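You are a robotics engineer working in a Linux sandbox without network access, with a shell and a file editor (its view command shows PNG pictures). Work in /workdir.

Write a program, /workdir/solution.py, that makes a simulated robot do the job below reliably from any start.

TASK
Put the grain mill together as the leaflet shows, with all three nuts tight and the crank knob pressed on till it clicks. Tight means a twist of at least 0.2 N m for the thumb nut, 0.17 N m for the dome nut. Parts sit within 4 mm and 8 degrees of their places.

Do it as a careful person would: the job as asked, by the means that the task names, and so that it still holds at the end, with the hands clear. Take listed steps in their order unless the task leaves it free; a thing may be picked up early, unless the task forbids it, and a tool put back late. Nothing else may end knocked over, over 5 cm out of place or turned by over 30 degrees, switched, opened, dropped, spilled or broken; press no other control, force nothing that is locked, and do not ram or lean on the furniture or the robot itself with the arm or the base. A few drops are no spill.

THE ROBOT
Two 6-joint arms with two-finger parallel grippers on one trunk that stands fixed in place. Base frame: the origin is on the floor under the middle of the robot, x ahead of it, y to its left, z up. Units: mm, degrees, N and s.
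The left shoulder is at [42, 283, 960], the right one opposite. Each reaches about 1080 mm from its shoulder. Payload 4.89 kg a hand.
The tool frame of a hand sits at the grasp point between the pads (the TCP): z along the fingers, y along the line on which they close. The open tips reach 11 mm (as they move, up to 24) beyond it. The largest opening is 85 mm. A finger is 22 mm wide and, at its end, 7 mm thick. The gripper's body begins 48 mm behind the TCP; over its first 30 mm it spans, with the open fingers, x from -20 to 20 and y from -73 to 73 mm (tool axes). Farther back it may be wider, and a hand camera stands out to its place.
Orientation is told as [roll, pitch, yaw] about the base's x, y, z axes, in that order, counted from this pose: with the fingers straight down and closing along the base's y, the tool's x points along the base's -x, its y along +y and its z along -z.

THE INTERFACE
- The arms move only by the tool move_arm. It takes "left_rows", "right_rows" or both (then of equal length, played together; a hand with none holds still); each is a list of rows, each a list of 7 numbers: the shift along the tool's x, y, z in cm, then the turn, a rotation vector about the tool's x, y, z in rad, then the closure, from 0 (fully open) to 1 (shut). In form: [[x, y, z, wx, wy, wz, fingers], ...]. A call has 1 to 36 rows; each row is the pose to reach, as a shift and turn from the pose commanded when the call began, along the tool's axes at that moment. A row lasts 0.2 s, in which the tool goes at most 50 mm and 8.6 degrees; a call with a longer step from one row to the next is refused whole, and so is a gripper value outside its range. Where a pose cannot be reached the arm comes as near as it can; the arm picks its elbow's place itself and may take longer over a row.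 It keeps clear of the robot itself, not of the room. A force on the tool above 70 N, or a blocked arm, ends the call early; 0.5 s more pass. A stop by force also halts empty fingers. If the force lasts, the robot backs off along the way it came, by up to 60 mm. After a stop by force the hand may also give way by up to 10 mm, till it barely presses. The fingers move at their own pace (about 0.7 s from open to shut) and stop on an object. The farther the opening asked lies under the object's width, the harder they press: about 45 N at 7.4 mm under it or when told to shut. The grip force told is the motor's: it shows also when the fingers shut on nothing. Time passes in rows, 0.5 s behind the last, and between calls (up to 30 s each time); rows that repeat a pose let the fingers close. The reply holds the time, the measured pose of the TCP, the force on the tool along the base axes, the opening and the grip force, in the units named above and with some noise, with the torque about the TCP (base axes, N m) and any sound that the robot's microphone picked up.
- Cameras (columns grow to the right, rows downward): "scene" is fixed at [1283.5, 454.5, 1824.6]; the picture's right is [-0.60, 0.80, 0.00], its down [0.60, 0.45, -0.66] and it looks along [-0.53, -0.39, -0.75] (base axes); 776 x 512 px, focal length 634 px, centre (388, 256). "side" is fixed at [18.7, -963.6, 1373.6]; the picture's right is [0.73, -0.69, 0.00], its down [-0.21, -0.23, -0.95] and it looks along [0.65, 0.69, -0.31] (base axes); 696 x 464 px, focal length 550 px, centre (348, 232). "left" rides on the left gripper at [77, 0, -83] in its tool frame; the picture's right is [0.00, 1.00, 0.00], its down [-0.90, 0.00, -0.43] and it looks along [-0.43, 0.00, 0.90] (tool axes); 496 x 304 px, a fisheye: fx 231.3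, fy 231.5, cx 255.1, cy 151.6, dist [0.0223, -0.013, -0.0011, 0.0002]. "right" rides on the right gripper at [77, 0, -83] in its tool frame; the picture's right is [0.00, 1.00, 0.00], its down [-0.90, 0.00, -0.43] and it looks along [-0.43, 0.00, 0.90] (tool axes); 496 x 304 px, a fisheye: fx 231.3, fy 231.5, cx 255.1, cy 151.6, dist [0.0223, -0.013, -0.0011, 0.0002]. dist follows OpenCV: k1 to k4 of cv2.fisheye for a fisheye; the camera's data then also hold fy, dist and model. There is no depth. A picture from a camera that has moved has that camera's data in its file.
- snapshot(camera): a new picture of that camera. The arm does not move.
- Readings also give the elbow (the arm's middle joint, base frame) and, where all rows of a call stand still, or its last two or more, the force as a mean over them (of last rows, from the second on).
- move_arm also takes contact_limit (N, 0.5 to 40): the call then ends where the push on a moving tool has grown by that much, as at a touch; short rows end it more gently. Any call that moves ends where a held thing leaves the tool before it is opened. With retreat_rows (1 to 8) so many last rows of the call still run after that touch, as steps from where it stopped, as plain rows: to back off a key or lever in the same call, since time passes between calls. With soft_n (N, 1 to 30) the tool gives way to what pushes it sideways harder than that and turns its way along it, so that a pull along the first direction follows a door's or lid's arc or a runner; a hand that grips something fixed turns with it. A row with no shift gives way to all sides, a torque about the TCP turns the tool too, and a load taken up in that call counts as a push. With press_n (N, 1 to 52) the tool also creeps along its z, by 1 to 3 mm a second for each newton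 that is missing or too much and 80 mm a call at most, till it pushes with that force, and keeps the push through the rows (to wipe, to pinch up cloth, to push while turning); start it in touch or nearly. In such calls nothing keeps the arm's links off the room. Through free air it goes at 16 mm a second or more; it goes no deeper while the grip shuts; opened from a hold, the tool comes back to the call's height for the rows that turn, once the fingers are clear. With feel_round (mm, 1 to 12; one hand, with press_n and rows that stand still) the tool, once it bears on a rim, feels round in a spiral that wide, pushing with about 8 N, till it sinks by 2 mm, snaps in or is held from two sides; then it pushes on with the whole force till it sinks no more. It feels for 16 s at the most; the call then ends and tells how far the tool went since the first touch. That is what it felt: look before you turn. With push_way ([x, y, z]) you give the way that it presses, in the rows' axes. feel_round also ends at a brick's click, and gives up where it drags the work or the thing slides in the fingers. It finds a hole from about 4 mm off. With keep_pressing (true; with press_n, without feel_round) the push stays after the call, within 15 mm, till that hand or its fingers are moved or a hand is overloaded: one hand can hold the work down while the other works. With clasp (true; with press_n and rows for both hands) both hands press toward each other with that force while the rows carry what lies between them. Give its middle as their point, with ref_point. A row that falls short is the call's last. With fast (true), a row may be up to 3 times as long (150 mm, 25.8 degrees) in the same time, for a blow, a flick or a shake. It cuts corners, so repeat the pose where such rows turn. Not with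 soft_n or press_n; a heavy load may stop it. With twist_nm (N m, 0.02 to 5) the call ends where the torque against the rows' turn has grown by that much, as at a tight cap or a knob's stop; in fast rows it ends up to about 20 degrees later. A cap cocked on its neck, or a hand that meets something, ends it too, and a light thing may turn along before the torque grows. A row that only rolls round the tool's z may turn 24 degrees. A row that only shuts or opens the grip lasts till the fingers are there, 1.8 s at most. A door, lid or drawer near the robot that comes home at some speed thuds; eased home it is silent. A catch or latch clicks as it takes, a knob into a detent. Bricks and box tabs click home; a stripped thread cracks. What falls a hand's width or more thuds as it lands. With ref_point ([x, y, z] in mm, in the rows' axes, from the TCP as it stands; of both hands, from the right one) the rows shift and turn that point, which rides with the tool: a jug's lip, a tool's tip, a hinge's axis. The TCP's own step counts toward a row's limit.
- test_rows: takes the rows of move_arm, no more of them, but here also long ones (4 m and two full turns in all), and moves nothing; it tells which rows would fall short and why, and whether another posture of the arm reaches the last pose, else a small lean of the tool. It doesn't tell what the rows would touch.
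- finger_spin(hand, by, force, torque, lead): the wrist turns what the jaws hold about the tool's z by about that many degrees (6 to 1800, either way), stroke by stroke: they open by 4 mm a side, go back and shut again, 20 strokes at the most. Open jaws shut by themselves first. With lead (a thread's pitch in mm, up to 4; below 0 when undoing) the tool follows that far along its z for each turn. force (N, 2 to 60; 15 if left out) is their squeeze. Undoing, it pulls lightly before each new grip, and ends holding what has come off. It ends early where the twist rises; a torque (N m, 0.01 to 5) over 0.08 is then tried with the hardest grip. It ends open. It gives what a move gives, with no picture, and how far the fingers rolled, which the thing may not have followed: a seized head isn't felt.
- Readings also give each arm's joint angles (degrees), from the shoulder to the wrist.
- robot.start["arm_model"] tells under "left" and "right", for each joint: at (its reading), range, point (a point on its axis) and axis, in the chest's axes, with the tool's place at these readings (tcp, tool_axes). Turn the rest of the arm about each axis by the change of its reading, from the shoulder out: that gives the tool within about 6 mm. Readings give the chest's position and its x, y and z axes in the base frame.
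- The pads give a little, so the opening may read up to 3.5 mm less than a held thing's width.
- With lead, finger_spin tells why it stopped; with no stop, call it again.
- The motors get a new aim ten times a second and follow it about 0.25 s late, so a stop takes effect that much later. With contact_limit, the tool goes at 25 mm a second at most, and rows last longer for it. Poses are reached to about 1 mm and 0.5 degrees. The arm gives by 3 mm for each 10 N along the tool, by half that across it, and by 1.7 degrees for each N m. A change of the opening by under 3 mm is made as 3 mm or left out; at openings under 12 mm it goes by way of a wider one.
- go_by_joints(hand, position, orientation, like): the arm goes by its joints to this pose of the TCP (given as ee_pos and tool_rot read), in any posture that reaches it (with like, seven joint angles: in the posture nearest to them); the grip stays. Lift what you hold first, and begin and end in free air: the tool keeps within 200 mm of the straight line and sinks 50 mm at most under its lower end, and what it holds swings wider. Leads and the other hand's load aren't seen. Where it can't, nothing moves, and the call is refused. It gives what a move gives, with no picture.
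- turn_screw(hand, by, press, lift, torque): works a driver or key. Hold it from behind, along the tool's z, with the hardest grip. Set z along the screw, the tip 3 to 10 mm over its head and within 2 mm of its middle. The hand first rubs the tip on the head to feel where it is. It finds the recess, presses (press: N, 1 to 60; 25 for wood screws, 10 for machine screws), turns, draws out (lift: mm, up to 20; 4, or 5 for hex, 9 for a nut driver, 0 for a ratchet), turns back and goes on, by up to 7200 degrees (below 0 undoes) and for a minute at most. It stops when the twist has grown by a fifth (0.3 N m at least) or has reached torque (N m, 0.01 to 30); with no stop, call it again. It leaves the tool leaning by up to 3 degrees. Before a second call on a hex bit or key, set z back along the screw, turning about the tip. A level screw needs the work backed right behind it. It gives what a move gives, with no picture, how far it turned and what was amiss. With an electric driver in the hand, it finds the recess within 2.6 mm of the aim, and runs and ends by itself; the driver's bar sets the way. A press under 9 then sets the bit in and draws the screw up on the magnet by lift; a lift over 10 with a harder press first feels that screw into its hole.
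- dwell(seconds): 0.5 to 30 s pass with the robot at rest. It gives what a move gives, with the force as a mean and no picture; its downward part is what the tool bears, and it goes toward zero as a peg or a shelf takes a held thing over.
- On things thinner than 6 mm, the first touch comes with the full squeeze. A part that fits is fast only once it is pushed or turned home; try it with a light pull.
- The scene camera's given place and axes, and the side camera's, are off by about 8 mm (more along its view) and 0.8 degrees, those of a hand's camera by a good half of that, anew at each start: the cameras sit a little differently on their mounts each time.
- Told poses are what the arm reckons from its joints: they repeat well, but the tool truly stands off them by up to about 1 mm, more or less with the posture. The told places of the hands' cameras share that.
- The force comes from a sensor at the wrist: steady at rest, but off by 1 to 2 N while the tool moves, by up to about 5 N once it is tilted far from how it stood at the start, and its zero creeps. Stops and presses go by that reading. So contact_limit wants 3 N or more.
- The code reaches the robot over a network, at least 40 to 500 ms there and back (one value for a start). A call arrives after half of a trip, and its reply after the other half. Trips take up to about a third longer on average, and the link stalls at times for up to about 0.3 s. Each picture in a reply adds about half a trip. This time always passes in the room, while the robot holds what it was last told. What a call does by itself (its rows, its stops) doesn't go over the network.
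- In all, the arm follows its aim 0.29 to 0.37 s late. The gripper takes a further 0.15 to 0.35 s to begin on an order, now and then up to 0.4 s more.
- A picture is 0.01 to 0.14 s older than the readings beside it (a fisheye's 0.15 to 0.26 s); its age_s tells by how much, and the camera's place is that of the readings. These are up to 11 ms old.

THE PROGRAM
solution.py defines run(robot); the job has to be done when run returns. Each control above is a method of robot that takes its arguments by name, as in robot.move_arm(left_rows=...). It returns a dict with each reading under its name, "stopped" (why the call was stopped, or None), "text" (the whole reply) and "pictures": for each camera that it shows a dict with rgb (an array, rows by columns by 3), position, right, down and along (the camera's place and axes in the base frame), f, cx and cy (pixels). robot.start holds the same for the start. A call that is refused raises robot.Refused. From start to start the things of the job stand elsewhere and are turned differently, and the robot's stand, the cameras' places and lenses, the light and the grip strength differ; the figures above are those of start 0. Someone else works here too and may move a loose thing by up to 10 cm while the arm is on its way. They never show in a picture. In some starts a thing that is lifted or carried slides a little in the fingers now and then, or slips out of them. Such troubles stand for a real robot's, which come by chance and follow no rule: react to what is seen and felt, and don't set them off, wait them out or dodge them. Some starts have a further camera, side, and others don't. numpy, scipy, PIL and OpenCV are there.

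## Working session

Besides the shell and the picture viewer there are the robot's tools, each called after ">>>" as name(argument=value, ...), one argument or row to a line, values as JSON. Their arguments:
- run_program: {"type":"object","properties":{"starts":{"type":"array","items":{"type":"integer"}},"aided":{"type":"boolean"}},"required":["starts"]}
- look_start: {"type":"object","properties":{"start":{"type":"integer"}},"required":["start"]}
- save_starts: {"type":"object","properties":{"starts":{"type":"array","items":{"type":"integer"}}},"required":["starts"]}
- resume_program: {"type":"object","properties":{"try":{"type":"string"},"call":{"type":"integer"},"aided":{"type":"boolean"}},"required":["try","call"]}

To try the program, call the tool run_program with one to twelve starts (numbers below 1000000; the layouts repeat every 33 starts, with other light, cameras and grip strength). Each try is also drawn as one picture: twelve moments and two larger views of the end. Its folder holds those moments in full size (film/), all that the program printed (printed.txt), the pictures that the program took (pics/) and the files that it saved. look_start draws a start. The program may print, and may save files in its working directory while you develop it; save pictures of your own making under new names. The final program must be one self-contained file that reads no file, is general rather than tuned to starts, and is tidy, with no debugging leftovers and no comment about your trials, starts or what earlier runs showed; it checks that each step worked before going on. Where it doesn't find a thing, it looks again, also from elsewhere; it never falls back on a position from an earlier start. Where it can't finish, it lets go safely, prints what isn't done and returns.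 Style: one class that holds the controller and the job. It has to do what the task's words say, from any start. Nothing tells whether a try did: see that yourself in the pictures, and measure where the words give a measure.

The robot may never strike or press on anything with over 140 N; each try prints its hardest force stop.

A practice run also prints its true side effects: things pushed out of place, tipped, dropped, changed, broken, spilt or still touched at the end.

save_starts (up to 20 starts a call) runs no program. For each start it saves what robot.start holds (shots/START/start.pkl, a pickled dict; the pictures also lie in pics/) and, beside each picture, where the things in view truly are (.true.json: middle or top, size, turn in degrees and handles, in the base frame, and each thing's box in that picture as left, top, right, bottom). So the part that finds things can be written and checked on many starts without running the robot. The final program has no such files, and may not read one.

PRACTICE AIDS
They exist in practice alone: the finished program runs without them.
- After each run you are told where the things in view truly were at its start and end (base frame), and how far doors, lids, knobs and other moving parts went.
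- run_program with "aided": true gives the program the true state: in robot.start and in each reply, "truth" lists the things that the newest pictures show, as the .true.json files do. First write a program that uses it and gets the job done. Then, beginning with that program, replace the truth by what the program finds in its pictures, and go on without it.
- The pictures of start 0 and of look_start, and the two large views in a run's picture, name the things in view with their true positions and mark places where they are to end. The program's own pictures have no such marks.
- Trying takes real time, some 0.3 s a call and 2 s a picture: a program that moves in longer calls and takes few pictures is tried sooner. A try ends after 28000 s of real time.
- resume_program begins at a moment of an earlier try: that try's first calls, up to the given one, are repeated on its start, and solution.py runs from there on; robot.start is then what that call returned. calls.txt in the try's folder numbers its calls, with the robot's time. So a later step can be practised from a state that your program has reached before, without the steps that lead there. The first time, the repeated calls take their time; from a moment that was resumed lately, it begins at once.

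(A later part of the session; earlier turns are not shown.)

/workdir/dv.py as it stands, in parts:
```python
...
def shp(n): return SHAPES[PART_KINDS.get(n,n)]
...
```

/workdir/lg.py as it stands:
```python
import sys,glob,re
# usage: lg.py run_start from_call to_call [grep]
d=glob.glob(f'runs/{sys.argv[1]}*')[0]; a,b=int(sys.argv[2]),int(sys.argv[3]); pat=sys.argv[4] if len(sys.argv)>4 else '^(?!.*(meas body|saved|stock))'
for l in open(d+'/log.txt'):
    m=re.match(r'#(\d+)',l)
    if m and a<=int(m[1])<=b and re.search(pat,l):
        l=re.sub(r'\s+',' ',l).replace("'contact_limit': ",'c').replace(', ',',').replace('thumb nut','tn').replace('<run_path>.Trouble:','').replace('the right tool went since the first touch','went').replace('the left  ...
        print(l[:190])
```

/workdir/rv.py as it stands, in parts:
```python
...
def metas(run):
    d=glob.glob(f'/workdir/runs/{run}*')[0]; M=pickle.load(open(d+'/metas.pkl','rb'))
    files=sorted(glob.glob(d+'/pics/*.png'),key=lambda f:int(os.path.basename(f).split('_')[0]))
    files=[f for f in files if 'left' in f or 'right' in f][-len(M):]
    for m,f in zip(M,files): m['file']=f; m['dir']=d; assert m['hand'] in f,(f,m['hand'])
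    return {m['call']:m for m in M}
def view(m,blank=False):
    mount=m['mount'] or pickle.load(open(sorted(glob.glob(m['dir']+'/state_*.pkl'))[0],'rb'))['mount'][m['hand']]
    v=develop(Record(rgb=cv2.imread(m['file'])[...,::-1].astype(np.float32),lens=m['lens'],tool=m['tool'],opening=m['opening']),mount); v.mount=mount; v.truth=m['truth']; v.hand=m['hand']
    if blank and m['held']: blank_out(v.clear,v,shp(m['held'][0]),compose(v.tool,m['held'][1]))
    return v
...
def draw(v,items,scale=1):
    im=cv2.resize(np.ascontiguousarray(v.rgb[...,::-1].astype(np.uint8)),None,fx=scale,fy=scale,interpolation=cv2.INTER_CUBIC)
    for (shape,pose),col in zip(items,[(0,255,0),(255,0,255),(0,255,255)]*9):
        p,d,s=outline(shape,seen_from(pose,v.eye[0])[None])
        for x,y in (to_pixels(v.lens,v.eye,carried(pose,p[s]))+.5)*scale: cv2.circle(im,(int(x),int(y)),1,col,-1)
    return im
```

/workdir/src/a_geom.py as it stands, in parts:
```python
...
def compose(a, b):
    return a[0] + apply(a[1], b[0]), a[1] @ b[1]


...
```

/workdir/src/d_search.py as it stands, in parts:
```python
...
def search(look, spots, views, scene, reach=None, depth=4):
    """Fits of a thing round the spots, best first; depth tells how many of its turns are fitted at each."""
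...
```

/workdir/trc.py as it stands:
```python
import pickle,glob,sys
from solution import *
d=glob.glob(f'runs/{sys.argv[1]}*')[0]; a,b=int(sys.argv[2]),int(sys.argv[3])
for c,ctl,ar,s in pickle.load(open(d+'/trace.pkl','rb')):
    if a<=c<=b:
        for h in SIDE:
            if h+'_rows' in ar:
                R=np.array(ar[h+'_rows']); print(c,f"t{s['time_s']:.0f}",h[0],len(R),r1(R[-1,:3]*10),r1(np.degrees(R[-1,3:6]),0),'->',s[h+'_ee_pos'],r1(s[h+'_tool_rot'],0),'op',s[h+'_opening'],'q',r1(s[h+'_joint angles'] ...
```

```bash
cd /workdir && grep -n '"hopper"\|"casing"\|"bridge"\|"dome nut"' -A3 src/c_shape.py | cut -c1-200 | head -30; for d in runs/029_* runs/03[0134]_*; do [ -f $d/log.txt ] && awk -v d=${d#runs/} '/==/{p=$6" "$7} /SLID|slipped/{print d, p, $0}' $d/log.txt | sed 's/  */ /g' | cut -c1-190; done
```

```text
179:    "casing": new_shape(5, tube("wood", 39.8, 50, 50)),
180:    "hopper": new_shape(5, turned("steel", (20, 0), (39, 0), (39, 7), (50, 7), (50, 11), (26, 11), (54, 40), (54.3, 57),
181-                                  (51.5, 57), (52, 42), (19.7, 8))),
182:    "bridge": new_shape(4, slab("red", (-75, -12.9, 0), (75, 12.9, 10), 12.9),
183-                        marks=[edge_ring(r, 10, (0, 1), 2.5, (x, 0)) for x, r in ((-POST, 4.2), (0, 8), (POST, 4.2))]),
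184-    "thumb nut": new_shape(2, turned("brass", (4, 0), (7, 0), (7, 4.3), (12.7, 4.3), (12.7, 14.7), (4, 14.7))),
185-    "bushing": new_shape(2, turned("copper", (5.3, 0), (7.7, 0), (7.7, 9), (11.8, 9), (11.8, 18.7), (5.3, 18.7))),
--
189:    "dome nut": new_shape(2, turned("steel", (3, 0), (11.8, 0), (11.8, 14), (10.5, 17.3), (7, 19.8), (3, 20.8), (0, 21), (0, 12),
190-                                    lines=[(11.8, 13.2)])),
191-    "knob": new_shape(2.5, turned("wood", (4, 0), (10.5, 0), (10.5, 24), (14, 28), (15, 34), (14.5, 40), (11, 47), (0, 47),
192-                                  (0, 22), (4, 22))),
029_start12 casing cpu #172 t477 gauge SLID [4.0, 0.2, 3.6] [1.9, 0.7, -1.1] 0.39 err [2.0, -0.9, -1.6] tilt 2/4 yaw -31/-115
029_start12 hopper cpu #209 t600 gauge SLID [5.5, -0.0, 2.3] [1.0, 3.4, -0.6] 0.42 err [2.7, -1.0, -1.2] tilt 4/5 yaw -47/31
029_start12 cpu 115 #443 t1249 gauge SLID [-1.8, 0.1, 1.3] [-0.1, -0.4, 0.0] 0.51 err [0.9, 1.0, -1.6] tilt 0/0 yaw 18/110
029_start12 cpu 115 #460 t1295 gauge SLID [1.3, -0.1, 0.3] [-0.1, 10.9, 0.0] 0.53 err [4.6, 1.2, -8.2] tilt 11/7 yaw 18/113
029_start12 cpu 115 #480 t1345 gauge SLID [-1.5, -0.1, -0.4] [0.2, -12.3, -0.0] 0.40 err [11.4, 3.9, -7.7] tilt 12/34 yaw 20/115
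029_start20 hopper cpu #188 t515 gauge SLID [0.7, -0.2, 2.9] [0.1, 0.5, -0.1] 0.49 err [1.9, 0.4, -1.4] tilt 1/1 yaw -30/-142
029_start20 bridge cpu #225 t631 gauge SLID [5.4, 0.0, -11.6] [0.1, 21.7, -0.2] 0.37 err [0.6, 4.1, -2.4] tilt 22/27 yaw 89/-91
029_start29 bed stone #54 t170 gauge SLID [-1.2, 0.0, 1.9] [0.0, -1.0, 0.0] 0.60 err [0.3, -0.2, -1.6] tilt 1/0 yaw -45/63
029_start29 spring cpu #77 t225 gauge SLID [-5.9, 0.1, 6.1] [0.0, -13.4, 0.0] 0.53 err [2.6, 4.3, -6.8] tilt 13/0 yaw 60/35
029_start7 bed stone #55 t158 gauge SLID [-0.7, 0.1, 1.8] [0.0, -0.2, 0.0] 0.62 err [0.1, 0.1, -1.7] tilt 0/0 yaw -45/-8
029_start7 casing cpu #150 t383 !!!! CLEAR <run_path>.Trouble: the casing slipped out of the fingers
029_start7 casing cpu #168 t420 gauge SLID [3.6, -0.0, 7.0] [2.0, 0.3, -1.2] 0.44 err [2.2, 0.9, -2.1] tilt 2/4 yaw -30/-129
029_start7 bushing cpu #360 t937 gauge SLID [-1.5, 0.0, 2.6] [0.2, -3.0, -0.0] 0.42 err [0.9, 2.6, -3.5] tilt 3/1 yaw 92/103
029_start7 cpu 132 #419 t1071 !!!! CLEAR <run_path>.Trouble: the dome nut slipped out of the fingers
029_start7 cpu 132 #459 t1178 gauge SLID [-2.8, 0.1, 0.2] [0.1, -25.1, -0.0] 0.33 err [4.4, 1.8, -1.1] tilt 25/90 yaw 2/-23
029_start7 cpu 132 #461 t1181 gauge SLID [-0.7, -0.1, 8.2] [-0.1, -2.6, -0.0] 0.43 err [2.8, 2.2, -11.0] tilt 3/80 yaw 2/-30
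033_start66 casing cpu #156 t436 gauge SLID [3.3, -1.5, 0.1] [2.6, 5.7, -1.4] 0.43 err [0.6, -0.1, 0.4] tilt 6/3 yaw -28/-111
033_start66 cpu 145 #530 t1405 gauge SLID [0.4, 0.0, 1.9] [-0.2, -0.1, 0.0] 0.46 err [-0.3, 1.4, -0.3] tilt 0/0 yaw 5/-62
033_start68 casing cpu #175 t474 gauge SLID [2.1, -2.9, 3.4] [3.6, -0.9, -2.2] 0.36 err [3.0, -3.0, -1.6] tilt 4/4 yaw -29/-112
033_start68 hopper cpu #196 t528 gauge SLID [1.2, -1.7, 2.3] [2.1, 0.6, -1.2] 0.48 err [1.3, 1.1, -0.5] tilt 2/3 yaw -29/-131
033_start68 cpu 131 #226 t602 gauge SLID [0.9, 0.0, 1.7] [-0.1, 0.1, -0.1] 0.44 err [-0.3, -0.1, -0.0] tilt 1/1 yaw 90/90
033_start69 cpu 117 #205 t557 !!!! CLEAR <run_path>.Trouble: the bridge slipped out of the fingers
033_start69 collar cpu #406 t1046 gauge SLID [-3.2, -0.0, 0.3] [0.0, -13.5, -0.0] 0.36 err [3.5, -1.0, -2.7] tilt 13/0 yaw -23/-67
033_start69 cpu 167 #642 t1581 gauge SLID [-0.8, -0.0, 0.8] [0.1, -5.6, 0.1] 0.53 err [0.1, -2.2, 4.3] tilt 6/1 yaw -90/-90
033_start69 cpu 167 #666 t1624 gauge SLID [-2.9, 0.2, 4.1] [-0.4, 0.3, -0.5] 0.53 err [-0.2, -3.4, 3.5] tilt 1/4 yaw -90/-90
033_start76 casing cpu #156 t434 gauge SLID [4.7, -1.2, 2.7] [2.8, 3.5, -1.6] 0.46 err [0.7, -0.3, -1.3] tilt 5/4 yaw -30/137
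033_start76 hopper cpu #177 t492 gauge SLID [1.1, -1.6, 2.0] [1.2, 0.2, -0.7] 0.60 err [0.6, 0.4, 0.0] tilt 1/1 yaw -30/-131
034_start107 casing cpu #170 t494 gauge SLID [1.5, 0.0, 2.5] [0.6, 0.4, -0.4] 0.45 err [2.6, 0.3, -2.9] tilt 1/0 yaw -29/-119
034_start107 second thumb #378 t1049 gauge SLID [0.8, 0.1, 2.1] [0.1, -0.8, -0.0] 0.56 err [0.4, 0.4, -0.5] tilt 1/0 yaw 45/-59
034_start110 bed stone #55 t165 gauge SLID [0.2, 0.1, 2.3] [0.0, -0.2, 0.0] 0.61 err [0.6, 0.0, -0.7] tilt 0/1 yaw -45/36
034_start110 hopper cpu #189 t519 gauge SLID [-1.4, -6.5, 10.2] [7.2, -11.5, -5.6] 0.37 err [-2.7, -0.7, 1.4] tilt 15/15 yaw -29/-148
034_start110 hopper cpu #191 t526 !!!! CLEAR <run_path>.Trouble: the hopper slipped out of the fingers
034_start113 cpu 108 #222 t586 gauge SLID [5.8, -0.0, 2.1] [-0.1, 22.3, 0.1] 0.49 err [-0.1, -4.9, -2.1] tilt 22/2 yaw 90/90
034_start113 cpu 137 #540 t1323 gauge SLID [0.7, 0.1, 2.1] [-0.2, -0.4, 0.1] 0.39 err [-0.2, -0.0, 0.8] tilt 0/1 yaw 18/56
034_start113 cpu 164 #731 t1781 gauge SLID [1.5, -0.2, 5.7] [-0.5, 0.4, -0.4] 0.54 err [2.7, 0.9, -0.7] tilt 1/1 yaw -99/-100
034_start113 cpu 164 #793 t1922 gauge SLID [1.1, -0.1, 4.7] [-1.0, -0.1, -0.5] 0.50 err [1.5, 1.8, -0.6] tilt 1/1 yaw -99/-99
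034_start113 cpu 164 #870 t2099 gauge SLID [1.5, -0.1, 5.9] [-0.8, -0.0, -0.5] 0.52 err [2.1, 1.5, 0.3] tilt 2/2 yaw -99/-100
034_start115 casing cpu #143 t440 gauge SLID [1.6, 0.1, 2.5] [0.7, -0.2, -0.4] 0.43 err [2.5, -0.9, -2.2] tilt 1/1 yaw -36/63
034_start115 hopper cpu #164 t501 gauge SLID [2.9, 1.7, 4.8] [-2.2, -0.7, 1.3] 0.46 err [3.6, -0.7, -1.8] tilt 3/3 yaw 24/58
034_start120 second thumb #274 t708 gauge SLID [-1.3, -0.0, -0.6] [0.0, -6.5, 0.0] 0.51 err [1.3, -1.4, 0.4] tilt 7/4 yaw -91/159
034_start121 bed stone #67 t211 gauge SLID [0.2, 0.0, 6.0] [0.1, -1.3, -0.0] 0.52 err [1.1, -0.4, -3.6] tilt 1/1 yaw -44/102
034_start121 bed stone #84 t253 gauge SLID [-0.0, 0.2, 3.9] [0.0, -0.6, -0.0] 0.61 err [1.4, 0.2, -2.0] tilt 1/0 yaw -44/102
034_start122 hopper cpu #180 t532 gauge SLID [0.7, 1.5, 1.7] [-0.6, 0.1, 0.4] 0.46 err [0.9, -0.0, -0.6] tilt 1/1 yaw 30/119
```

```bash
cd /workdir && python3 trc.py 033_start69 200 205 | cut -c1-250;  python3 trc.py 029_start7 146 150 | cut -c1-250; python3 trc.py 029_start7 410 419 | cut -c1-250; python3 trc.py 034_start110 183 186 | cut -c1-200; python3 trc.py 029_start20 220 225 | cut -c1-200; python3 trc.py 034_start121 63 66 | cut -c1-200; python3 lg.py 029_start7 405 419; python3 lg.py 029_start20 218 240
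```

```text
200 t549 r 28 [-33.6, 7.1, 84.2] [42.0, -8.0, 156.0] -> [618.7, -53.9, 996.4] [0.0, -30.0, 4.0] op 40.0 q [25.0, 18.0, 0.0, 104.0, 150.0, 100.0, 18.0]  
202 t552 r 11 [20.0, 0.2, 34.4] [0.0, -0.0, 0.0] -> [618.7, -53.4, 956.7] [0.0, -30.0, 4.0] op 40.0 q [26.0, 21.0, 0.0, 107.0, 156.0, 100.0, 19.0]  
203 t553 r 2 [0.0, 0.0, 0.0] [0.0, 0.0, 0.0] -> [618.7, -53.4, 956.8] [0.0, -30.0, 4.0] op 26.0 q [26.0, 21.0, 0.0, 107.0, 156.0, 100.0, 19.0]  
204 t556 r 7 [-18.2, 0.2, -31.0] [0.0, 0.0, 0.0] -> [618.6, -53.4, 992.4] [0.0, -30.0, 4.0] op 26.0 q [26.0, 18.0, 0.0, 105.0, 151.0, 100.0, 19.0]  
205 t557 r 23 [-141.4, 215.7, -125.8] [-43.0, 1.0, -74.0] -> [620.8, -40.9, 1118.3] [-0.0, -29.0, 9.0] op 0.0 q [26.0, 12.0, 0.0, 91.0, 131.0, 98.0, 15.0] stopped in row 6 (right hand): the held thing left the tool; the commanded pose is now the meas
146 t377 l 25 [-31.8, 30.3, 24.8] [-37.0, -13.0, -138.0] -> [709.9, 299.4, 1030.1] [-0.0, -30.0, 7.0] op 24.1 q [0.0, 13.0, 0.0, 104.0, 147.0, 93.0, 6.0]  
148 t380 l 11 [19.2, -0.2, 34.0] [-0.0, -0.0, 0.0] -> [710.2, 299.0, 991.9] [-0.0, -30.0, 7.0] op 24.1 q [0.0, 16.0, 0.0, 107.0, 153.0, 93.0, 6.0]  
149 t382 l 2 [0.0, 0.0, 0.0] [0.0, 0.0, 0.0] -> [710.2, 298.9, 991.9] [0.0, -30.0, 6.0] op 9.7 q [0.0, 16.0, 0.0, 108.0, 153.0, 94.0, 6.0]  
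150 t383 l 7 [-17.9, -0.0, -31.2] [0.0, 0.0, 0.0] -> [710.4, 298.9, 1022.5] [0.0, -30.0, 6.0] op 0.0 q [0.0, 14.0, 0.0, 105.0, 149.0, 94.0, 6.0] stopped in row 6 (left hand): the held thing left the tool; the commanded pose is now the measured one 
410 t1054 r 14 [-310.6, -12.4, 111.7] [-8.0, -19.0, 45.0] -> [669.8, -347.0, 1020.9] [0.0, 0.0, -135.0] op 31.3 q [-6.0, 16.0, 0.0, 89.0, 106.0, 90.0, 129.0]  
412 t1058 r 18 [11.5, -9.4, 32.7] [-23.0, -30.0, -73.0] -> [671.4, -332.1, 988.6] [0.0, -35.0, -60.0] op 31.3 q [8.0, 18.0, 0.0, 103.0, 136.0, 122.0, 64.0]  
414 t1062 r 10 [-6.5, 0.5, 0.6] [4.0, 20.0, 9.0] -> [674.6, -336.7, 991.9] [0.0, -15.0, -70.0] op 37.1 q [1.0, 18.0, 0.0, 94.0, 117.0, 104.0, 70.0]  
416 t1065 r 11 [10.3, -0.1, 37.3] [0.0, -0.0, 0.0] -> [674.5, -336.6, 953.0] [0.0, -15.0, -70.0] op 37.1 q [1.0, 20.0, 0.0, 97.0, 123.0, 104.0, 70.0]  
417 t1067 r 2 [0.0, 0.0, 0.0] [0.0, 0.0, 0.0] -> [674.6, -336.6, 953.0] [-0.0, -16.0, -70.0] op 24.1 q [1.0, 20.0, 0.0, 97.0, 122.0, 105.0, 70.0]  
418 t1069 r 7 [-9.5, -0.1, -34.7] [0.0, 0.0, 0.0] -> [674.7, -336.7, 988.9] [-0.0, -16.0, -70.0] op 24.1 q [1.0, 18.0, 0.0, 94.0, 117.0, 105.0, 70.0]  
419 t1071 r 16 [216.9, 95.0, -260.5] [-7.0, 0.0, -26.0] -> [672.4, -259.7, 1040.8] [-0.0, -15.0, -63.0] op 0.0 q [8.0, 18.0, 0.0, 87.0, 109.0, 104.0, 70.0] stopped in row 5 (right hand): the held thing left the tool; the commanded pose is now the mea
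183 t505 l 11 [19.5, -0.0, 34.0] [0.0, 0.0, -0.0] -> [760.8, 428.2, 997.5] [-0.0, -30.0, 17.0] op 18.9 q [-11.0, 20.0, 0.0, 101.0, 151.0, 93.0, 5.0]  
184 t507 l 2 [0.0, 0.0, 0.0] [0.0, 0.0, 0.0] -> [761.0, 428.2, 997.4] [-0.0, -30.0, 17.0] op 4.4 q [-11.0, 20.0, 0.0, 100.0, 150.0, 93.0, 5.0]  
185 t509 l 7 [-17.9, -0.1, -31.2] [0.0, 0.0, 0.0] -> [761.4, 428.0, 1033.7] [-0.0, -30.0, 17.0] op 4.4 q [-11.0, 18.0, 0.0, 98.0, 145.0, 93.0, 5.0]  
186 t514 l 22 [75.9, -561.6, -227.3] [23.0, -0.0, 41.0] -> [753.8, -161.1, 1194.3] [-0.0, -30.0, -30.0] op 4.1 q [32.0, 47.0, 0.0, 27.0, 104.0, 91.0, 2.0]  
220 t616 r 29 [0.0, 0.0, 0.0] [0.0, 0.0, 0.0] -> [649.5, -5.1, 1157.8] [0.0, 15.0, -91.0] op 25.9 q [20.0, 26.0, 0.0, 59.0, 90.0, 76.0, 111.0]  
221 t624 r 36 [0.0, 0.0, 0.0] [0.0, 0.0, 0.0] -> [649.3, -4.3, 1158.7] [0.0, 15.0, -91.0] op 25.9 q [20.0, 26.0, 0.0, 59.0, 90.0, 76.0, 111.0]  
222 t626 r 24 [-11.5, -0.2, 45.4] [0.0, -0.0, 0.0] -> [649.0, -4.2, 1158.7] [0.0, 15.0, -91.0] op 25.9 q [20.0, 26.0, 0.0, 59.0, 90.0, 76.0, 111.0] stopped in row 3 (right hand): the force on the tool
223 t628 r 7 [7.0, -0.0, -26.4] [0.0, 0.0, 0.0] -> [649.3, -4.4, 1185.6] [-0.0, 15.0, -91.0] op 25.9 q [20.0, 26.0, 0.0, 53.0, 85.0, 76.0, 111.0]  
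224 t631 r 11 [-95.7, 0.4, -17.5] [-0.0, -0.0, -0.0] -> [648.0, -101.3, 1178.4] [-0.0, 15.0, -91.0] op 25.9 q [12.0, 19.0, 0.0, 64.0, 86.0, 76.0, 103.0]  
63 t202 l 11 [12.0, 0.6, 38.8] [-0.0, 0.0, -0.0] -> [544.0, 580.7, 945.8] [0.0, -17.0, -3.0] op 84.8 q [-39.0, 1.0, 0.0, 125.0, 139.0, 79.0, -40.0]  
64 t204 l 2 [0.0, 0.0, 0.0] [0.0, 0.0, 0.0] -> [543.8, 580.6, 946.0] [0.0, -17.0, -3.0] op 69.2 q [-39.0, 1.0, 0.0, 125.0, 139.0, 79.0, -40.0]  
65 t206 l 7 [-10.6, 0.1, -34.4] [0.0, 0.0, 0.0] -> [543.8, 580.8, 981.5] [0.0, -17.0, -3.0] op 69.2 q [-39.0, -2.0, 0.0, 122.0, 133.0, 79.0, -41.0]  
66 t211 l 20 [-180.5, -529.4, -117.9] [6.0, 16.0, 42.0] -> [660.1, 46.5, 1147.4] [-0.0, 0.0, -44.0] op 68.4 q [21.0, 29.0, 0.0, 52.0, 81.0, 90.0, -24.0]  
#409 t1049 meas crank 2 0.64 [0.5,0.4,0.2] [2.5,0.4,-0.4] err [-0.3,0.1,-1.0] tilt 7/7 yaw -43/-43 
#409 t1049 == 17 mount_dome_nut cpu 132 
#413 t1058 confirm dome nut True 2 0.34 err [0.2,0.3,-0.5] tilt 0/0 yaw -3/-90 
#415 t1062 plan plan_step right -7.0 cost 1.0 play 14 tilt 15 drop 0 err [0.2,0.2,0.9] tilt 0/0 yaw -3/-90 
#416 t1065 r {c8} [314.2,35.2,38.0] F [0.6,0.0,0.5] Mz 0.0 op 37.1 0.0 q 70 
#419 t1071 r {} [237.4,31.4,125.8] F [1.1,-0.7,0.5] Mz -0.01 op 0.0 17.7 q 70 STOP 5 (right hand): the held thing left the tool 
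#419 t1071 !!!! CLEAR  the dome nut slipped out of the fingers 
#218 t604 r {'press_n': 2.4} [0.1,-0.3,215.7] F [-0.5,-0.4,2.6] Mz -0.05 op 25.9 26.1 q 111 
#219 t610 r {'press_n': 2.4} [-0.2,0.1,215.6] F [0.0,-0.3,2.5] Mz -0.02 op 25.9 25.4 q 111 
#220 t616 r {'press_n': 2.4} [-0.2,-0.1,214.7] F [-0.7,-0.9,2.7] Mz -0.05 op 25.9 25.6 q 111 
#221 t624 r {'press_n': 2.4} [-1.0,-0.3,215.6] F [0.0,-0.1,3.0] Mz -0.03 op 25.9 25.4 q 111 
#222 t626 r {c5} [-1.2,-0.6,215.7] F [0.1,-0.6,1.4] Mz -0.01 op 25.9 26.3 q 111 STOP 3 (right) 
#225 t631 gauge SLID [5.4,0.0,-11.6] [0.1,21.7,-0.2] 0.37 err [0.6,4.1,-2.4] tilt 22/27 yaw 89/-91 
#227 t634 gauge [0.1,0.0,-0.0] [0.1,-0.1,0.0] 0.34 err [0.0,2.9,-3.6] tilt 0/5 yaw 89/-91 
#228 t638 r {c5} [-0.5,0.4,230.3] F [0.8,-0.5,0.1] Mz 0.0 op 25.9 25.6 q 118 STOP 9 (right) 
#229 t642 r {'press_n': 2.4} [-0.2,0.0,230.2] F [0.5,-0.8,2.4] Mz -0.01 op 25.9 25.6 q 118 
#230 t647 r {'press_n': 2.4} [-0.1,0.4,230.3] F [0.9,-0.8,2.2] Mz 0.0 op 25.9 25.3 q 118 
#231 t653 r {'press_n': 2.4} [-0.3,0.3,230.1] F [0.9,-0.7,1.8] Mz 0.0 op 25.9 26.0 q 118 
#232 t661 r {'press_n': 2.4} [-0.4,-0.0,230.1] F [0.8,-0.7,2.4] Mz -0.01 op 25.9 25.3 q 118 
#233 t664 r {c5} [-0.3,0.5,211.4] F [0.4,-1.7,0.2] Mz 0.0 op 25.9 25.7 q 118 STOP 7 (right) 
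#234 t667 r {'press_n': 2.4} [-0.0,0.3,210.9] F [0.6,-1.7,0.6] Mz 0.01 op 25.9 25.8 q 118 
#235 t672 r {'press_n': 2.4} [0.1,0.2,210.8] F [1.3,-3.0,2.7] Mz 0.01 op 25.9 26.2 q 118 
#236 t679 r {'press_n': 2.4} [0.7,0.5,210.4] F [1.5,-3.6,3.1] Mz 0.02 op 25.9 25.5 q 118 
#237 t687 r {'press_n': 2.4} [0.8,0.2,210.3] F [0.9,-3.4,1.2] Mz -0.01 op 25.9 26.1 q 118 
#238 t688 r {c5} [1.0,0.0,210.3] F [0.3,-2.3,0.8] Mz -0.01 op 25.9 25.7 q 118 STOP 3 (right) 
```

```bash
cd /workdir && cat > /tmp/v.py <<'EOF'
import sys; sys.path.insert(0,'/workdir')
from rv import *
ims=[]
for run,cs in (('034_start113',(220,222,224)),('034_start110',(187,189,194))):
    M=metas(run)
    for c in cs:
        m=M[c]; v=view(m); it=[(shp(m['held'][0]),compose(v.tool,m['held'][1]))] if m['held'] else []
        ims.append(draw(v,it,1))
cv2.imwrite('/workdir/v.png',np.vstack([np.hstack(ims[:3]),np.hstack(ims[3:])]))
EOF
python3 /tmp/v.py; python3 lg.py 034_start113 215 226 'gauge|plan|focus'
```

```text
#217 t573 plan plan_step right -3.7 cost 2.0 play 14 tilt 30 drop 0 err [-0.3,-0.2,-0.4] tilt 0/0 yaw -0/0 
#222 t586 gauge SLID [5.8,-0.0,2.1] [-0.1,22.3,0.1] 0.49 err [-0.1,-4.9,-2.1] tilt 22/2 yaw 90/90 
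#222 t586 meas body focus 1 0.45 [-0.1,-0.2,0.0] [0.0,-0.0,0.0] err [-0.4,0.2,0.5] tilt 0/0 yaw -90/90 
#224 t589 gauge [-0.1,0.0,-0.1] [0.2,-0.0,-0.1] 0.53 err [-0.1,-4.3,-3.6] tilt 0/20 yaw 90/90 
#224 t589 meas body focus 2 0.53 [0.5,-0.1,-0.0] [0.0,0.0,-0.0] err [-0.5,-0.6,0.5] tilt 0/0 yaw -90/90 Traceback (most recent call last):
  File "/tmp/v.py", line 7, in <module>
    m=M[c]; v=view(m); it=[(shp(m['held'][0]),compose(v.tool,m['held'][1]))] if m['held'] else []
      ~^^^
KeyError: 220
```

View /workdir/v.png

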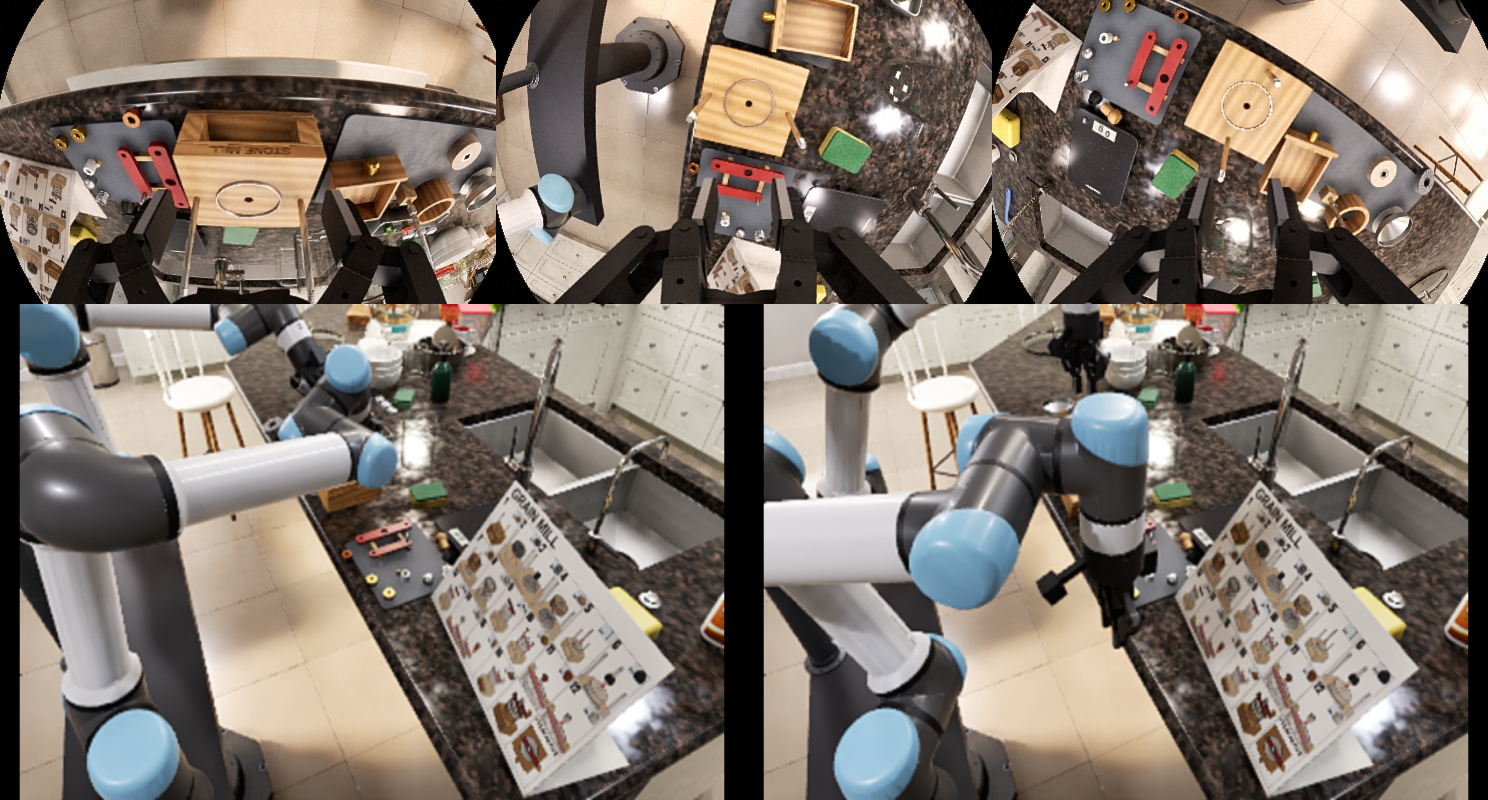

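```bash
cd /workdir && cat > /tmp/v.py <<'EOF'
import sys; sys.path.insert(0,'/workdir')
from rv import *
ims=[]
for run,cs in (('034_start113',(222,224)),('034_start110',(187,194))):
    M=metas(run)
    for c in cs:
        m=M[c]; v=view(m); it=[(shp(m['held'][0]),compose(v.tool,m['held'][1]))] if m['held'] else []
        ims.append(draw(v,it,1.5))
cv2.imwrite('/workdir/v.png',np.vstack([np.hstack(ims[:2]),np.hstack(ims[2:])]))
EOF
python3 /tmp/v.py; cat gt2.py
```

```text
from gt import *
j=MillJob.__new__(MillJob)
for run,k,m,name,ref,t in cases():
    v=view(m); part=Record(shape=shp(name)); hold=Record(part=part,gripped=ref,pose=ref,width=m['opening'])
    t0=time.time(); j.gauge(hold,v,v.mount); dt=time.time()-t0
    e0=point_of(compose(v.tool,ref),part.shape.centre)-t['centre']; P=compose(v.tool,hold.pose); e1=point_of(P,part.shape.centre)-t['centre']
    if hold.gripped is not ref or name in('casing','hopper','tray') or np.linalg.norm(e0)>3.2:
        print(run,k,name,'SLID' if hold.gripped is not ref else '    ',r1(e0),r1(e1),f"{hold.score:.2f} tilt {slant(compose(v.tool,ref)[1]):.0f}>{slant(P[1]):.0f}/{t['tilt']} {dt:.1f}s")
```

View /workdir/v.png

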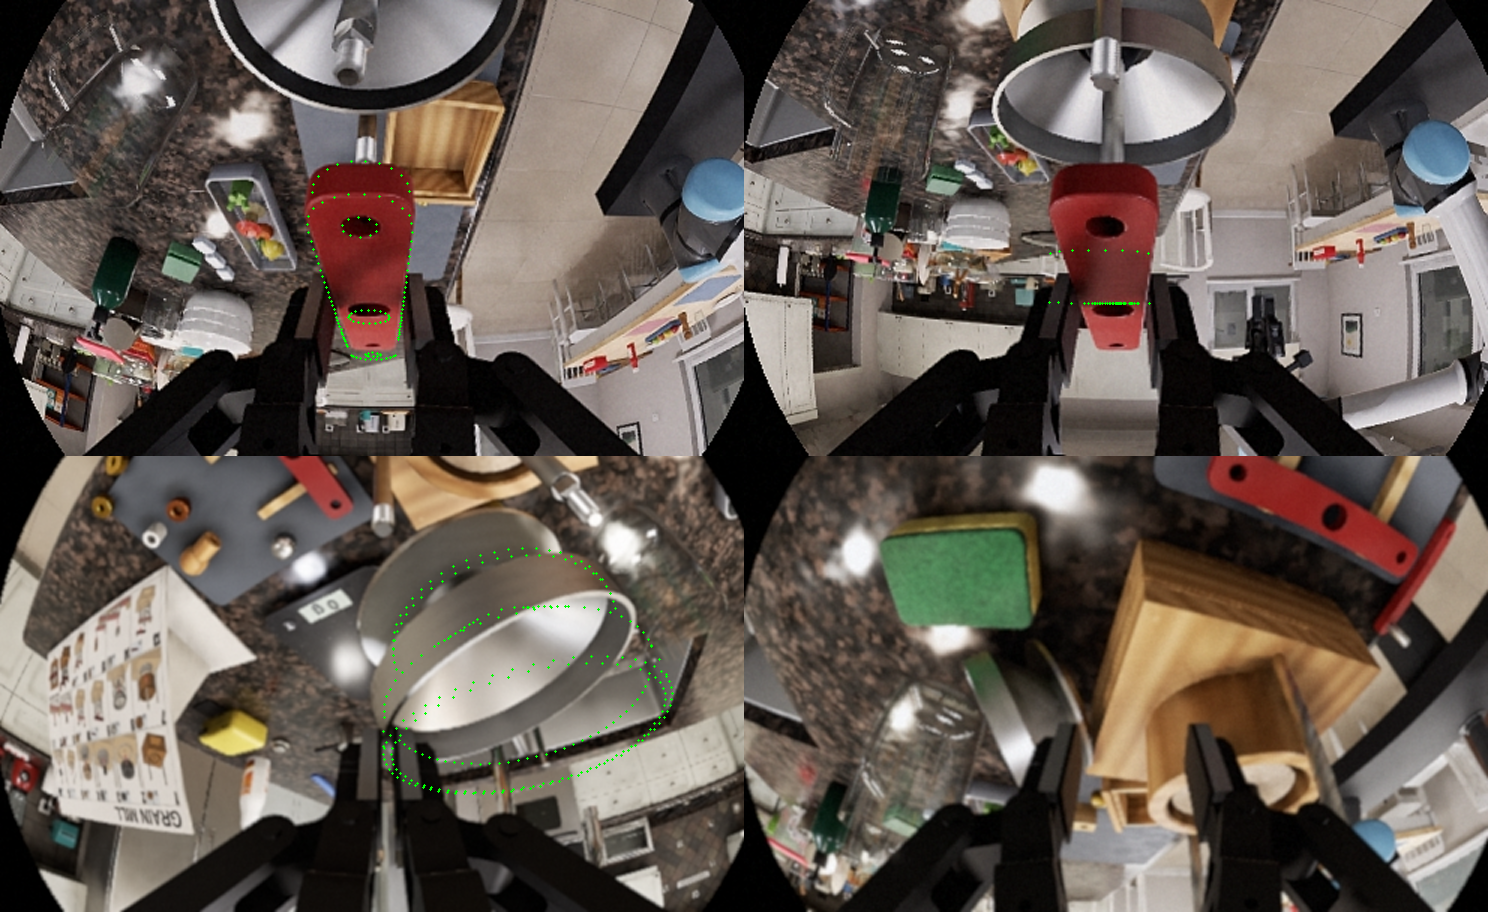

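```bash
cd /workdir && sed -n 1,121p src/d_search.py; sed -n 153,275p src/d_search.py
```

```text
# ---------------------------------------------------------------- searching

PAINTS = {
    "wood": [(240, 213, 168), (217, 182, 126), (190, 143, 90), (140, 95, 55)],
    "grey stone": [(186, 180, 175), (150, 145, 140)],
    "pale stone": [(236, 223, 205), (220, 202, 178)],
    "steel": [(232, 230, 227), (185, 181, 176), (145, 140, 133)],
    "red": [(208, 143, 133), (191, 103, 97), (172, 62, 56), (120, 38, 33)],
    "brass": [(253, 253, 210), (248, 235, 115), (247, 239, 188), (222, 199, 110), (185, 148, 62), (138, 100, 35), (100, 70, 20)],
    "copper": [(241, 216, 175), (221, 175, 119), (193, 129, 80), (150, 85, 48), (98, 46, 19)],
    "black": [(85, 83, 85), (60, 59, 60), (40, 39, 39), (20, 19, 19)],
    "white": [(238, 238, 236), (215, 212, 207), (180, 177, 172)],
    "green": [(110, 150, 105), (84, 131, 87), (55, 95, 55)],
    "felt": [(135, 135, 138), (105, 105, 108), (80, 80, 82)],
    "granite": [(120, 100, 85), (88, 74, 63), (55, 47, 42), (40, 31, 25)],
}


def paint_tables():
    """For each paint, how surely each of 32 x 32 x 32 colours is that paint rather than the ground."""
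    def tone(rgb):
        red, green, blue = np.moveaxis(np.log(np.asarray(rgb) + 8.0), -1, 0)
        return np.stack([(red + green + blue) / 0.66, (red - green) / 0.065, (green - blue) / 0.09], -1)

    cube = tone(np.moveaxis(np.mgrid[4:256:8, 4:256:8, 4:256:8], 0, -1).reshape(-1, 1, 3))
    likely = {paint: ((1 + ((cube - tone(colours)) ** 2).sum(-1) / 6) ** -4).max(1) for paint, colours in PAINTS.items()}
    return {paint: (own / (own + 0.04 + likely["granite"] + likely["felt"] * (paint != "felt"))).astype(np.float32)
            for paint, own in likely.items()}


PAINT_TABLES = paint_tables()


def develop(view, mount, balls=None):
    """Adds the camera's true place and the maps that searching and fitting need to a view."""
    view.eye = compose(view.tool, mount)
    view.clear = clear_of(view, mount, gripper_balls(view.opening) if balls is None else balls)
    view.vacant, view.maps = view.clear.copy(), {}
    view.shade = np.sqrt(view.rgb + 10)
    view.colours = ((blur(view.rgb, 0.6) // 8) @ [1024, 32, 1]).astype(np.int16)
    dy, dx = np.gradient(blur(view.shade, 0.6), axis=(0, 1))
    energy = (dx * dx + dy * dy).sum(-1) + 0.5 ** 2
    view.grain = np.dstack([(dy * dy - dx * dx).sum(-1), -2 * (dx * dy).sum(-1)]) / energy[..., None]
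    return view


def paint_map(view, paint):
    if paint not in view.maps:
        view.maps[paint] = PAINT_TABLES[paint][view.colours] * view.vacant
    return view.maps[paint]


def soft_grain(view, sigma):
    if sigma not in view.maps:
        view.maps[sigma] = blur(view.grain * view.vacant[..., None], sigma) * max(sigma / 1.2, 1)
    return view.maps[sigma]


def lit_skin(shape, matrices, eyes):
    """Which skin points face upward and show, for each turn and eye (in the shape's frame)."""
    points = np.broadcast_to(shape.skin[:, 0] + 0.3 * shape.skin[:, 1], (len(eyes), len(shape.skin), 3))
    return (matrices[:, 2] @ shape.skin[:, 1].T > 0.4) & ~hidden(shape, points, eyes)


def paint_score(shape, pose, sights):
    """How well the shape's upper faces have their paints in the views."""
    total = count = 0
    for view, eye in sights:
        lit = lit_skin(shape, pose[1][None], seen_from(pose, eye[0])[None])[0]
        for paint in set(shape.paints[lit]):
            pixels = to_pixels(view.lens, eye, carried(pose, shape.skin[lit & (shape.paints == paint), 0]))[None]
            clear = sample(view.clear, pixels, cv2.INTER_NEAREST) > 0
            total += PAINT_TABLES[paint][sample(view.colours, pixels, cv2.INTER_NEAREST)[clear]].sum()
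            count += clear.sum()
    return total / (count + 1)


def match_score(shape, pose, sights):
    return edge_score(shape, pose, sights) * (0.3 + 0.7 * paint_score(shape, pose, sights))


def best_sights(views, spot, size, blocks, count=4):
    """The nearest views in which the spot's surroundings show."""
    ring = spot + np.vstack([circle(size / 2, 0, 8), [0, 0, 0]])
    rated = []
    for view in views:
        shown = sample(view.clear, to_pixels(view.lens, view.eye, ring)[None], cv2.INTER_NEAREST).mean()
        distance = np.linalg.norm(view.eye[0] - spot)
        line = spot + np.outer(np.arange(size / 2 + 15, distance, 5), unit(view.eye[0] - spot))
        covered = len(line) and (gaps(blocks, line, 0) < 0).sum() > 2
        if shown > 0.4 and not covered and view.eye[0][2] - spot[2] > 0.45 * distance:
            rated.append((distance / shown, len(rated), view))
    return [(view, view.eye) for _, _, view in sorted(rated)[:count]]


def blank_out(mask, view, shape, pose):
    """Clears what a thing covers from a mask of the view."""
    for piece in shape.pieces:
        pixels = to_pixels(view.lens, view.eye, carried(pose, piece.rim))
        pixels = pixels[np.linalg.norm(pixels - view.lens.centre, axis=1) < 400].astype(np.int32)
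        if len(pixels) > 2:
            hull = cv2.convexHull(pixels)
            cv2.fillConvexPoly(mask, hull, 0)
            cv2.polylines(mask, [hull], True, 0, 4)


def account_for(views, shape, pose):
    """Takes a thing that has been found out of what is left to search in the views."""
    for view in views:
        view.maps = {}
        blank_out(view.vacant, view, shape, pose)


def floors_near(look, spot, scene, reach):
    """What a thing may stand on round a spot: its usual floors, then the tops of the mill."""
    aside = block_offsets(scene.ground, spot)[0]
    return [look.floors] + [[top] for top in sorted(set(scene.ground[aside < reach / 2, -1].round())) if top > COUNTER + 60]


    scores = edges / len(sights) * (0.3 + 0.7 * paints / len(sights))
    return [(scores[k].max(), (origins[k] + shifts[scores[k].argmax()], matrices[k])) for k in np.argsort(-scores.max(1))]


def leanings(*sets):
    """Turns of a round part: for each tilt, so many directions."""
    return turn(np.vstack([circle(tilt, 0, count) for tilt, count in sets]))


def sweep(look, zone, views, scene, count):
    """The likeliest places of a thing in a zone (low and high corner), from a rough scan of its tiles."""
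    reach = np.clip(look.shape.size, 26, 45)
    axes = [spaced(vec(low), vec(high), 1.9 * reach)[:, 0] for low, high in zip(*zone)]
    hits, spots = [], []
    for x, y in np.stack(np.meshgrid(*axes), -1).reshape(-1, 2):
        floors = [np.mean(floors) for floors in floors_near(look, vec(x, y, 0), scene, reach)]
        spot = vec(x, y, max(floors) + look.shape.centre[2])
        sights = best_sights(views, spot, 1.5 * reach, scene.screens, 3)
        if sights:
            hits += scan(look.shape, spot, look.few_turns, floors, sights, reach)[:3]
    for _, pose in sorted(hits, key=lambda hit: -hit[0]):
        spot = pose[0] + pose[1] @ look.shape.centre
        if all(np.linalg.norm((spot - other)[:2]) > look.reach for other in spots):
            spots.append(spot)
    return spots[:count]


def refit(look, pose, sights, scene, spread=2.0, upright=None):
    """Fits a thing that rests on the ground and scores it; it stands upright more likely, and never tilts just a little."""
    shape = look.shape
    upright = slant(pose[1]) < 1 if upright is None else upright
    if upright or not look.tips:
        matrix = rot_z(yaw_of(pose[1]))
        upright, pose = True, (pose[0] + (pose[1] - matrix) @ shape.centre, matrix)
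    pose = fit(shape, pose, sights, LEVEL if upright else LOOSE, ground=scene.ground if look.rests else None,
               spreads=(spread, 2.5, 2, 1.5, 1, 1))
    afloat = hover_height(shape, pose, scene.ground) if look.rests else 0
    likely = 1 if upright else 0.92 if slant(pose[1]) > 300 / shape.size else 0.75
    score = match_score(shape, pose, sights) * likely * (0.5 + 0.5 / (1 + (afloat / 4) ** 2))
    return Record(score=score, pose=pose, centre=pose[0] + pose[1] @ shape.centre, sights=sights)


def search(look, spots, views, scene, reach=None, depth=4):
    """Fits of a thing round the spots, best first; depth tells how many of its turns are fitted at each."""
    shape, rough = look.shape, []
    for spot in spots:
        sights = best_sights(views, spot, min(shape.size, 120), scene.screens, look.sights)
        if sights:
            floors = np.concatenate(floors_near(look, spot, scene, look.reach))
            found = scan(shape, spot, look.turns, floors, sights[:look.sights - 1], reach or look.reach)
            upright = [hit for hit in found[depth:] if slant(hit[1][1]) < 1][:1]
            rough += [(score * (1 - 0.1 * rank), pose, sights) for rank, (score, pose) in enumerate(upright + found[:depth])]
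    fits = [refit(look, pose, sights, scene, np.clip(shape.size / 35, 2, 5))
            for _, pose, sights in sorted(rough, key=lambda entry: -entry[0])[:depth + 11]]
    fits.sort(key=lambda found: -found.score)
    fits += [refit(look, found.pose, found.sights, scene, 2.5, upright) for found in fits[:3] for upright in (False, True)
             if not upright or 1 < slant(found.pose[1]) < 25]
    return sorted(fits, key=lambda found: -found.score)


def in_doubt(fits, reversible):
    """Whether a fit that lies quite another way is nearly as good as the best."""
    cosines = [found.pose[1][:, 2] @ fits[0].pose[1][:, 2] for found in fits if found.score > 0.85 * fits[0].score]
    return min(np.abs(cosines) if reversible else cosines) < 0.93


def assign(candidates):
    """Gives each named thing one of its fits, no two at one place, so that the scores add up best."""
    places = []
    for found in sorted((found for fits in candidates.values() for found in fits), key=lambda found: -found.score):
        near = [k for k, place in enumerate(places) if np.linalg.norm((place - found.centre)[:2]) < 16]
        found.place = near[0] if near else len(places)
        places += [] if near else [found.centre]
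    names = list(candidates)
    best = {(name, found.place): found for name in names for found in candidates[name][::-1]}
    gains = np.array([[max(best[name, k].score - 0.15, 0) ** 1.5 if (name, k) in best else 0 for k in range(len(places) + 1)]
                      for name in names])
    return {names[i]: best[names[i], k] for i, k in zip(*linear_sum_assignment(-gains)) if gains[i, k] > 0}


def new_look(name, turns, few_turns, floors=(COUNTER, MAT), reach=None, rests=True):
    """How to search for a thing: the turns to try closely and roughly, and what it may stand on."""
    shape = SHAPES[name]
    return Record(shape=shape, least=LEAST_SCORES.get(name, 0.25), turns=turns, few_turns=few_turns, floors=floors, rests=rests, tips=slant(turns).max() > 1,
                  reach=reach or max(shape.size / 5, 8), sights=6 if shape.size > 200 else 4)


def yaws(step, end=360, start=0):
    return rot_z(np.arange(start, end, step))


LEAST_SCORES = {"spring": 0.17, "thumb nut": 0.19, "spindle": 0.15, "dome nut": 0.21}
SNUG = (0.1, 0.1, 0.12, 0.4, 0.4, 0.4)
FIRM = (0.5, 0.5, 0.03, 0.05, 0.05, 0.05)
LEVEL = (10, 10, 0.5, 0.3, 0.3, 10)
LOOSE = (8, 8, 1, 20, 20, 30)
TUMBLED = leanings((0, 1), (15, 6), (28, 10), (45, 12), (68, 12), (90, 24), (112, 12), (180, 1))
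FEW_TUMBLED = leanings((0, 1), (30, 5), (90, 8))
TIPPED = leanings((0, 1), (12, 8), (24, 12))
FEW_TIPPED = leanings((0, 1), (15, 4))
LOOKS = {
    "body": new_look("body", yaws(6), yaws(10, 90), [COUNTER]),
    "tray": new_look("tray", np.vstack([yaws(6), yaws(12) @ rot_y(2)]), yaws(10, 180)),
    "bridge": new_look("bridge", np.vstack([yaws(6, 180), yaws(12) @ rot_y(5)]), yaws(10, 180), (COUNTER, MAT, MAT + 10)),
    "crank": new_look("crank", np.vstack([yaws(8) @ tip for tip in turn([(0, 0, 0), (0, 9, 0), (0, -9, 0), (23, 0, 0), (-23, 0, 0)])]),
                      yaws(12, 180), (COUNTER, MAT, MAT + 10)),
    "spindle": new_look("spindle", yaws(360), yaws(360), [MAT], 20, rests=False),
    "knob": new_look("knob", TUMBLED, leanings((0, 1), (85, 12))),
    **{name: new_look(name, TIPPED, FEW_TIPPED) for name in ("bed stone", "runner stone", "casing", "hopper")},
    **{name: new_look(name, TUMBLED, FEW_TUMBLED)
       for name in ("spring", "feed cone", "thumb nut", "bushing", "collar", "dome nut")},
    **{name: new_look(name, yaws(3, 19, -18), yaws(5, 11, -10), [COUNTER], 40, rests=False) for name in FIXTURES},
}
LOOKALIKES = [("spring", "collar", "dome nut"), ("bed stone", "runner stone"), ("thumb nut", "bushing")]
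BIG_PARTS = ("tray", "hopper", "casing", "runner stone", "bed stone")
LONG_PARTS = ("bridge", "crank", "knob")
SMALL_PARTS = ("spring", "feed cone", "first thumb nut", "second thumb nut", "bushing", "collar", "dome nut")


def sights_of(views):
    return [(view, view.eye) for view in views]
```

```bash
cd /workdir && cat > st1.py <<'EOF'
import re,glob,sys,collections,numpy as np
G=collections.defaultdict(list); H=collections.defaultdict(list)
seat={'bed stone':75,'spring':75,'runner stone':95,'spindle':58,'feed cone':117,'casing':75,'hopper':118,'bridge':175,'bushing':176,'collar':195,'crank':215,'knob':225}
names=['','','','bed stone','spring','runner stone','spindle','feed cone','casing','hopper','bridge','tn','tn','','bushing','collar','crank','dome','knob','','tray','']
for pat in sys.argv[1:]:
  for d in sorted(glob.glob(f'runs/{pat}*')):
    p='';last=None;drop=0
    for l in open(d+'/log.txt'):
        m=re.search(r'== (\d+)',l)
        if m: p=names[int(m[1])]; last=None
        m=re.search(r'drop ([\d.]+)',l)
        if m: drop=float(m[1])
        m=re.search(r'gauge.*\] (\d\.\d\d)',l)
        if m: G[p].append(float(m[1]))
        m=re.search(r" [lr] \{.*\} \[[-\d.]+, [-\d.]+, ([-\d.]+)\] F",l)
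        if m: last=float(m[1])
        if re.search(r'meas '+p+r'  2',l) and last and p in seat: H[p].append(round(last-seat[p]-drop,1)); last=None
for p in G: print(p,'gauge',sorted(G[p])[:5],'med',np.median(G[p]),'| h',sorted(H[p]))
EOF
python3 st1.py 033 034
```

```text
bed stone gauge [0.42, 0.43, 0.48, 0.49, 0.5] med 0.53 | h [-1.0, -0.9, -0.6, -0.6, -0.1, 0.0, 0.0, 0.0, 0.2, 0.6, 1.5]
spring gauge [0.19, 0.34, 0.36, 0.36, 0.39] med 0.43 | h [-2.1, -2.0, -2.0, -1.9, -1.6, -1.0, -0.9, -0.9, -0.8, -0.5, -0.5]
runner stone gauge [0.37, 0.39, 0.39, 0.39, 0.41] med 0.445 | h [-0.2, -0.1, 0.3, 0.3, 0.4, 0.4, 0.5, 0.5, 1.0, 1.3, 2.0]
spindle gauge [0.37, 0.41, 0.41, 0.42, 0.42] med 0.455 | h [-0.1, 0.0, 0.0, 0.0, 0.0, 0.4, 0.5, 0.6, 0.6, 1.5, 1.7]
feed cone gauge [0.44, 0.44, 0.45, 0.47, 0.5] med 0.52 | h [0.1, 0.4, 0.4, 0.5, 0.6, 0.7, 0.8, 0.8, 1.3, 1.9, 2.2]
casing gauge [0.32, 0.32, 0.36, 0.36, 0.36] med 0.445 | h [-1.7, -1.4, -1.3, -1.3, -1.3, -1.3, -1.2, -1.2, -0.7, -0.7, -0.6]
hopper gauge [0.13, 0.35, 0.35, 0.35, 0.36] med 0.45 | h [-2.0, -0.6, -0.4, -0.3, -0.2, 0.0, 0.0, 0.2, 0.2, 0.7]
bridge gauge [0.3, 0.34, 0.35, 0.35, 0.35] med 0.46 | h [-0.5, -0.4, -0.3, -0.1, 0.0, 0.2, 0.2, 0.2, 0.3, 0.4, 3.0, 3.3, 7.0, 7.8, 8.9]
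tn gauge [0.37, 0.4, 0.41, 0.42, 0.42] med 0.535 | h []
bushing gauge [0.33, 0.36, 0.42, 0.42, 0.45] med 0.49 | h [-1.5, -1.4, -1.3, -1.1, -1.1, -0.9, -0.8, -0.7, -0.3, -0.3]
collar gauge [0.33, 0.36, 0.37, 0.38, 0.41] med 0.47 | h [-1.4, -1.0, -1.0, -0.7, -0.4, 0.0, 0.1, 0.4, 0.4, 0.9]
crank gauge [0.36, 0.4, 0.42, 0.44, 0.45] med 0.56 | h [-3.1, -1.9, -1.2, -0.1, 0.0, 0.6, 0.7, 0.9, 0.9, 1.7]
dome gauge [0.19, 0.27, 0.31, 0.34, 0.38] med 0.425 | h []
knob gauge [0.3, 0.32, 0.33, 0.35, 0.37] med 0.41 | h [-2.8, -2.5, -2.3, -1.8, -1.7, -1.7, -1.5, -1.3, -1.3, -0.8]
tray gauge [0.35, 0.36, 0.36, 0.36, 0.37] med 0.47 | h []
```

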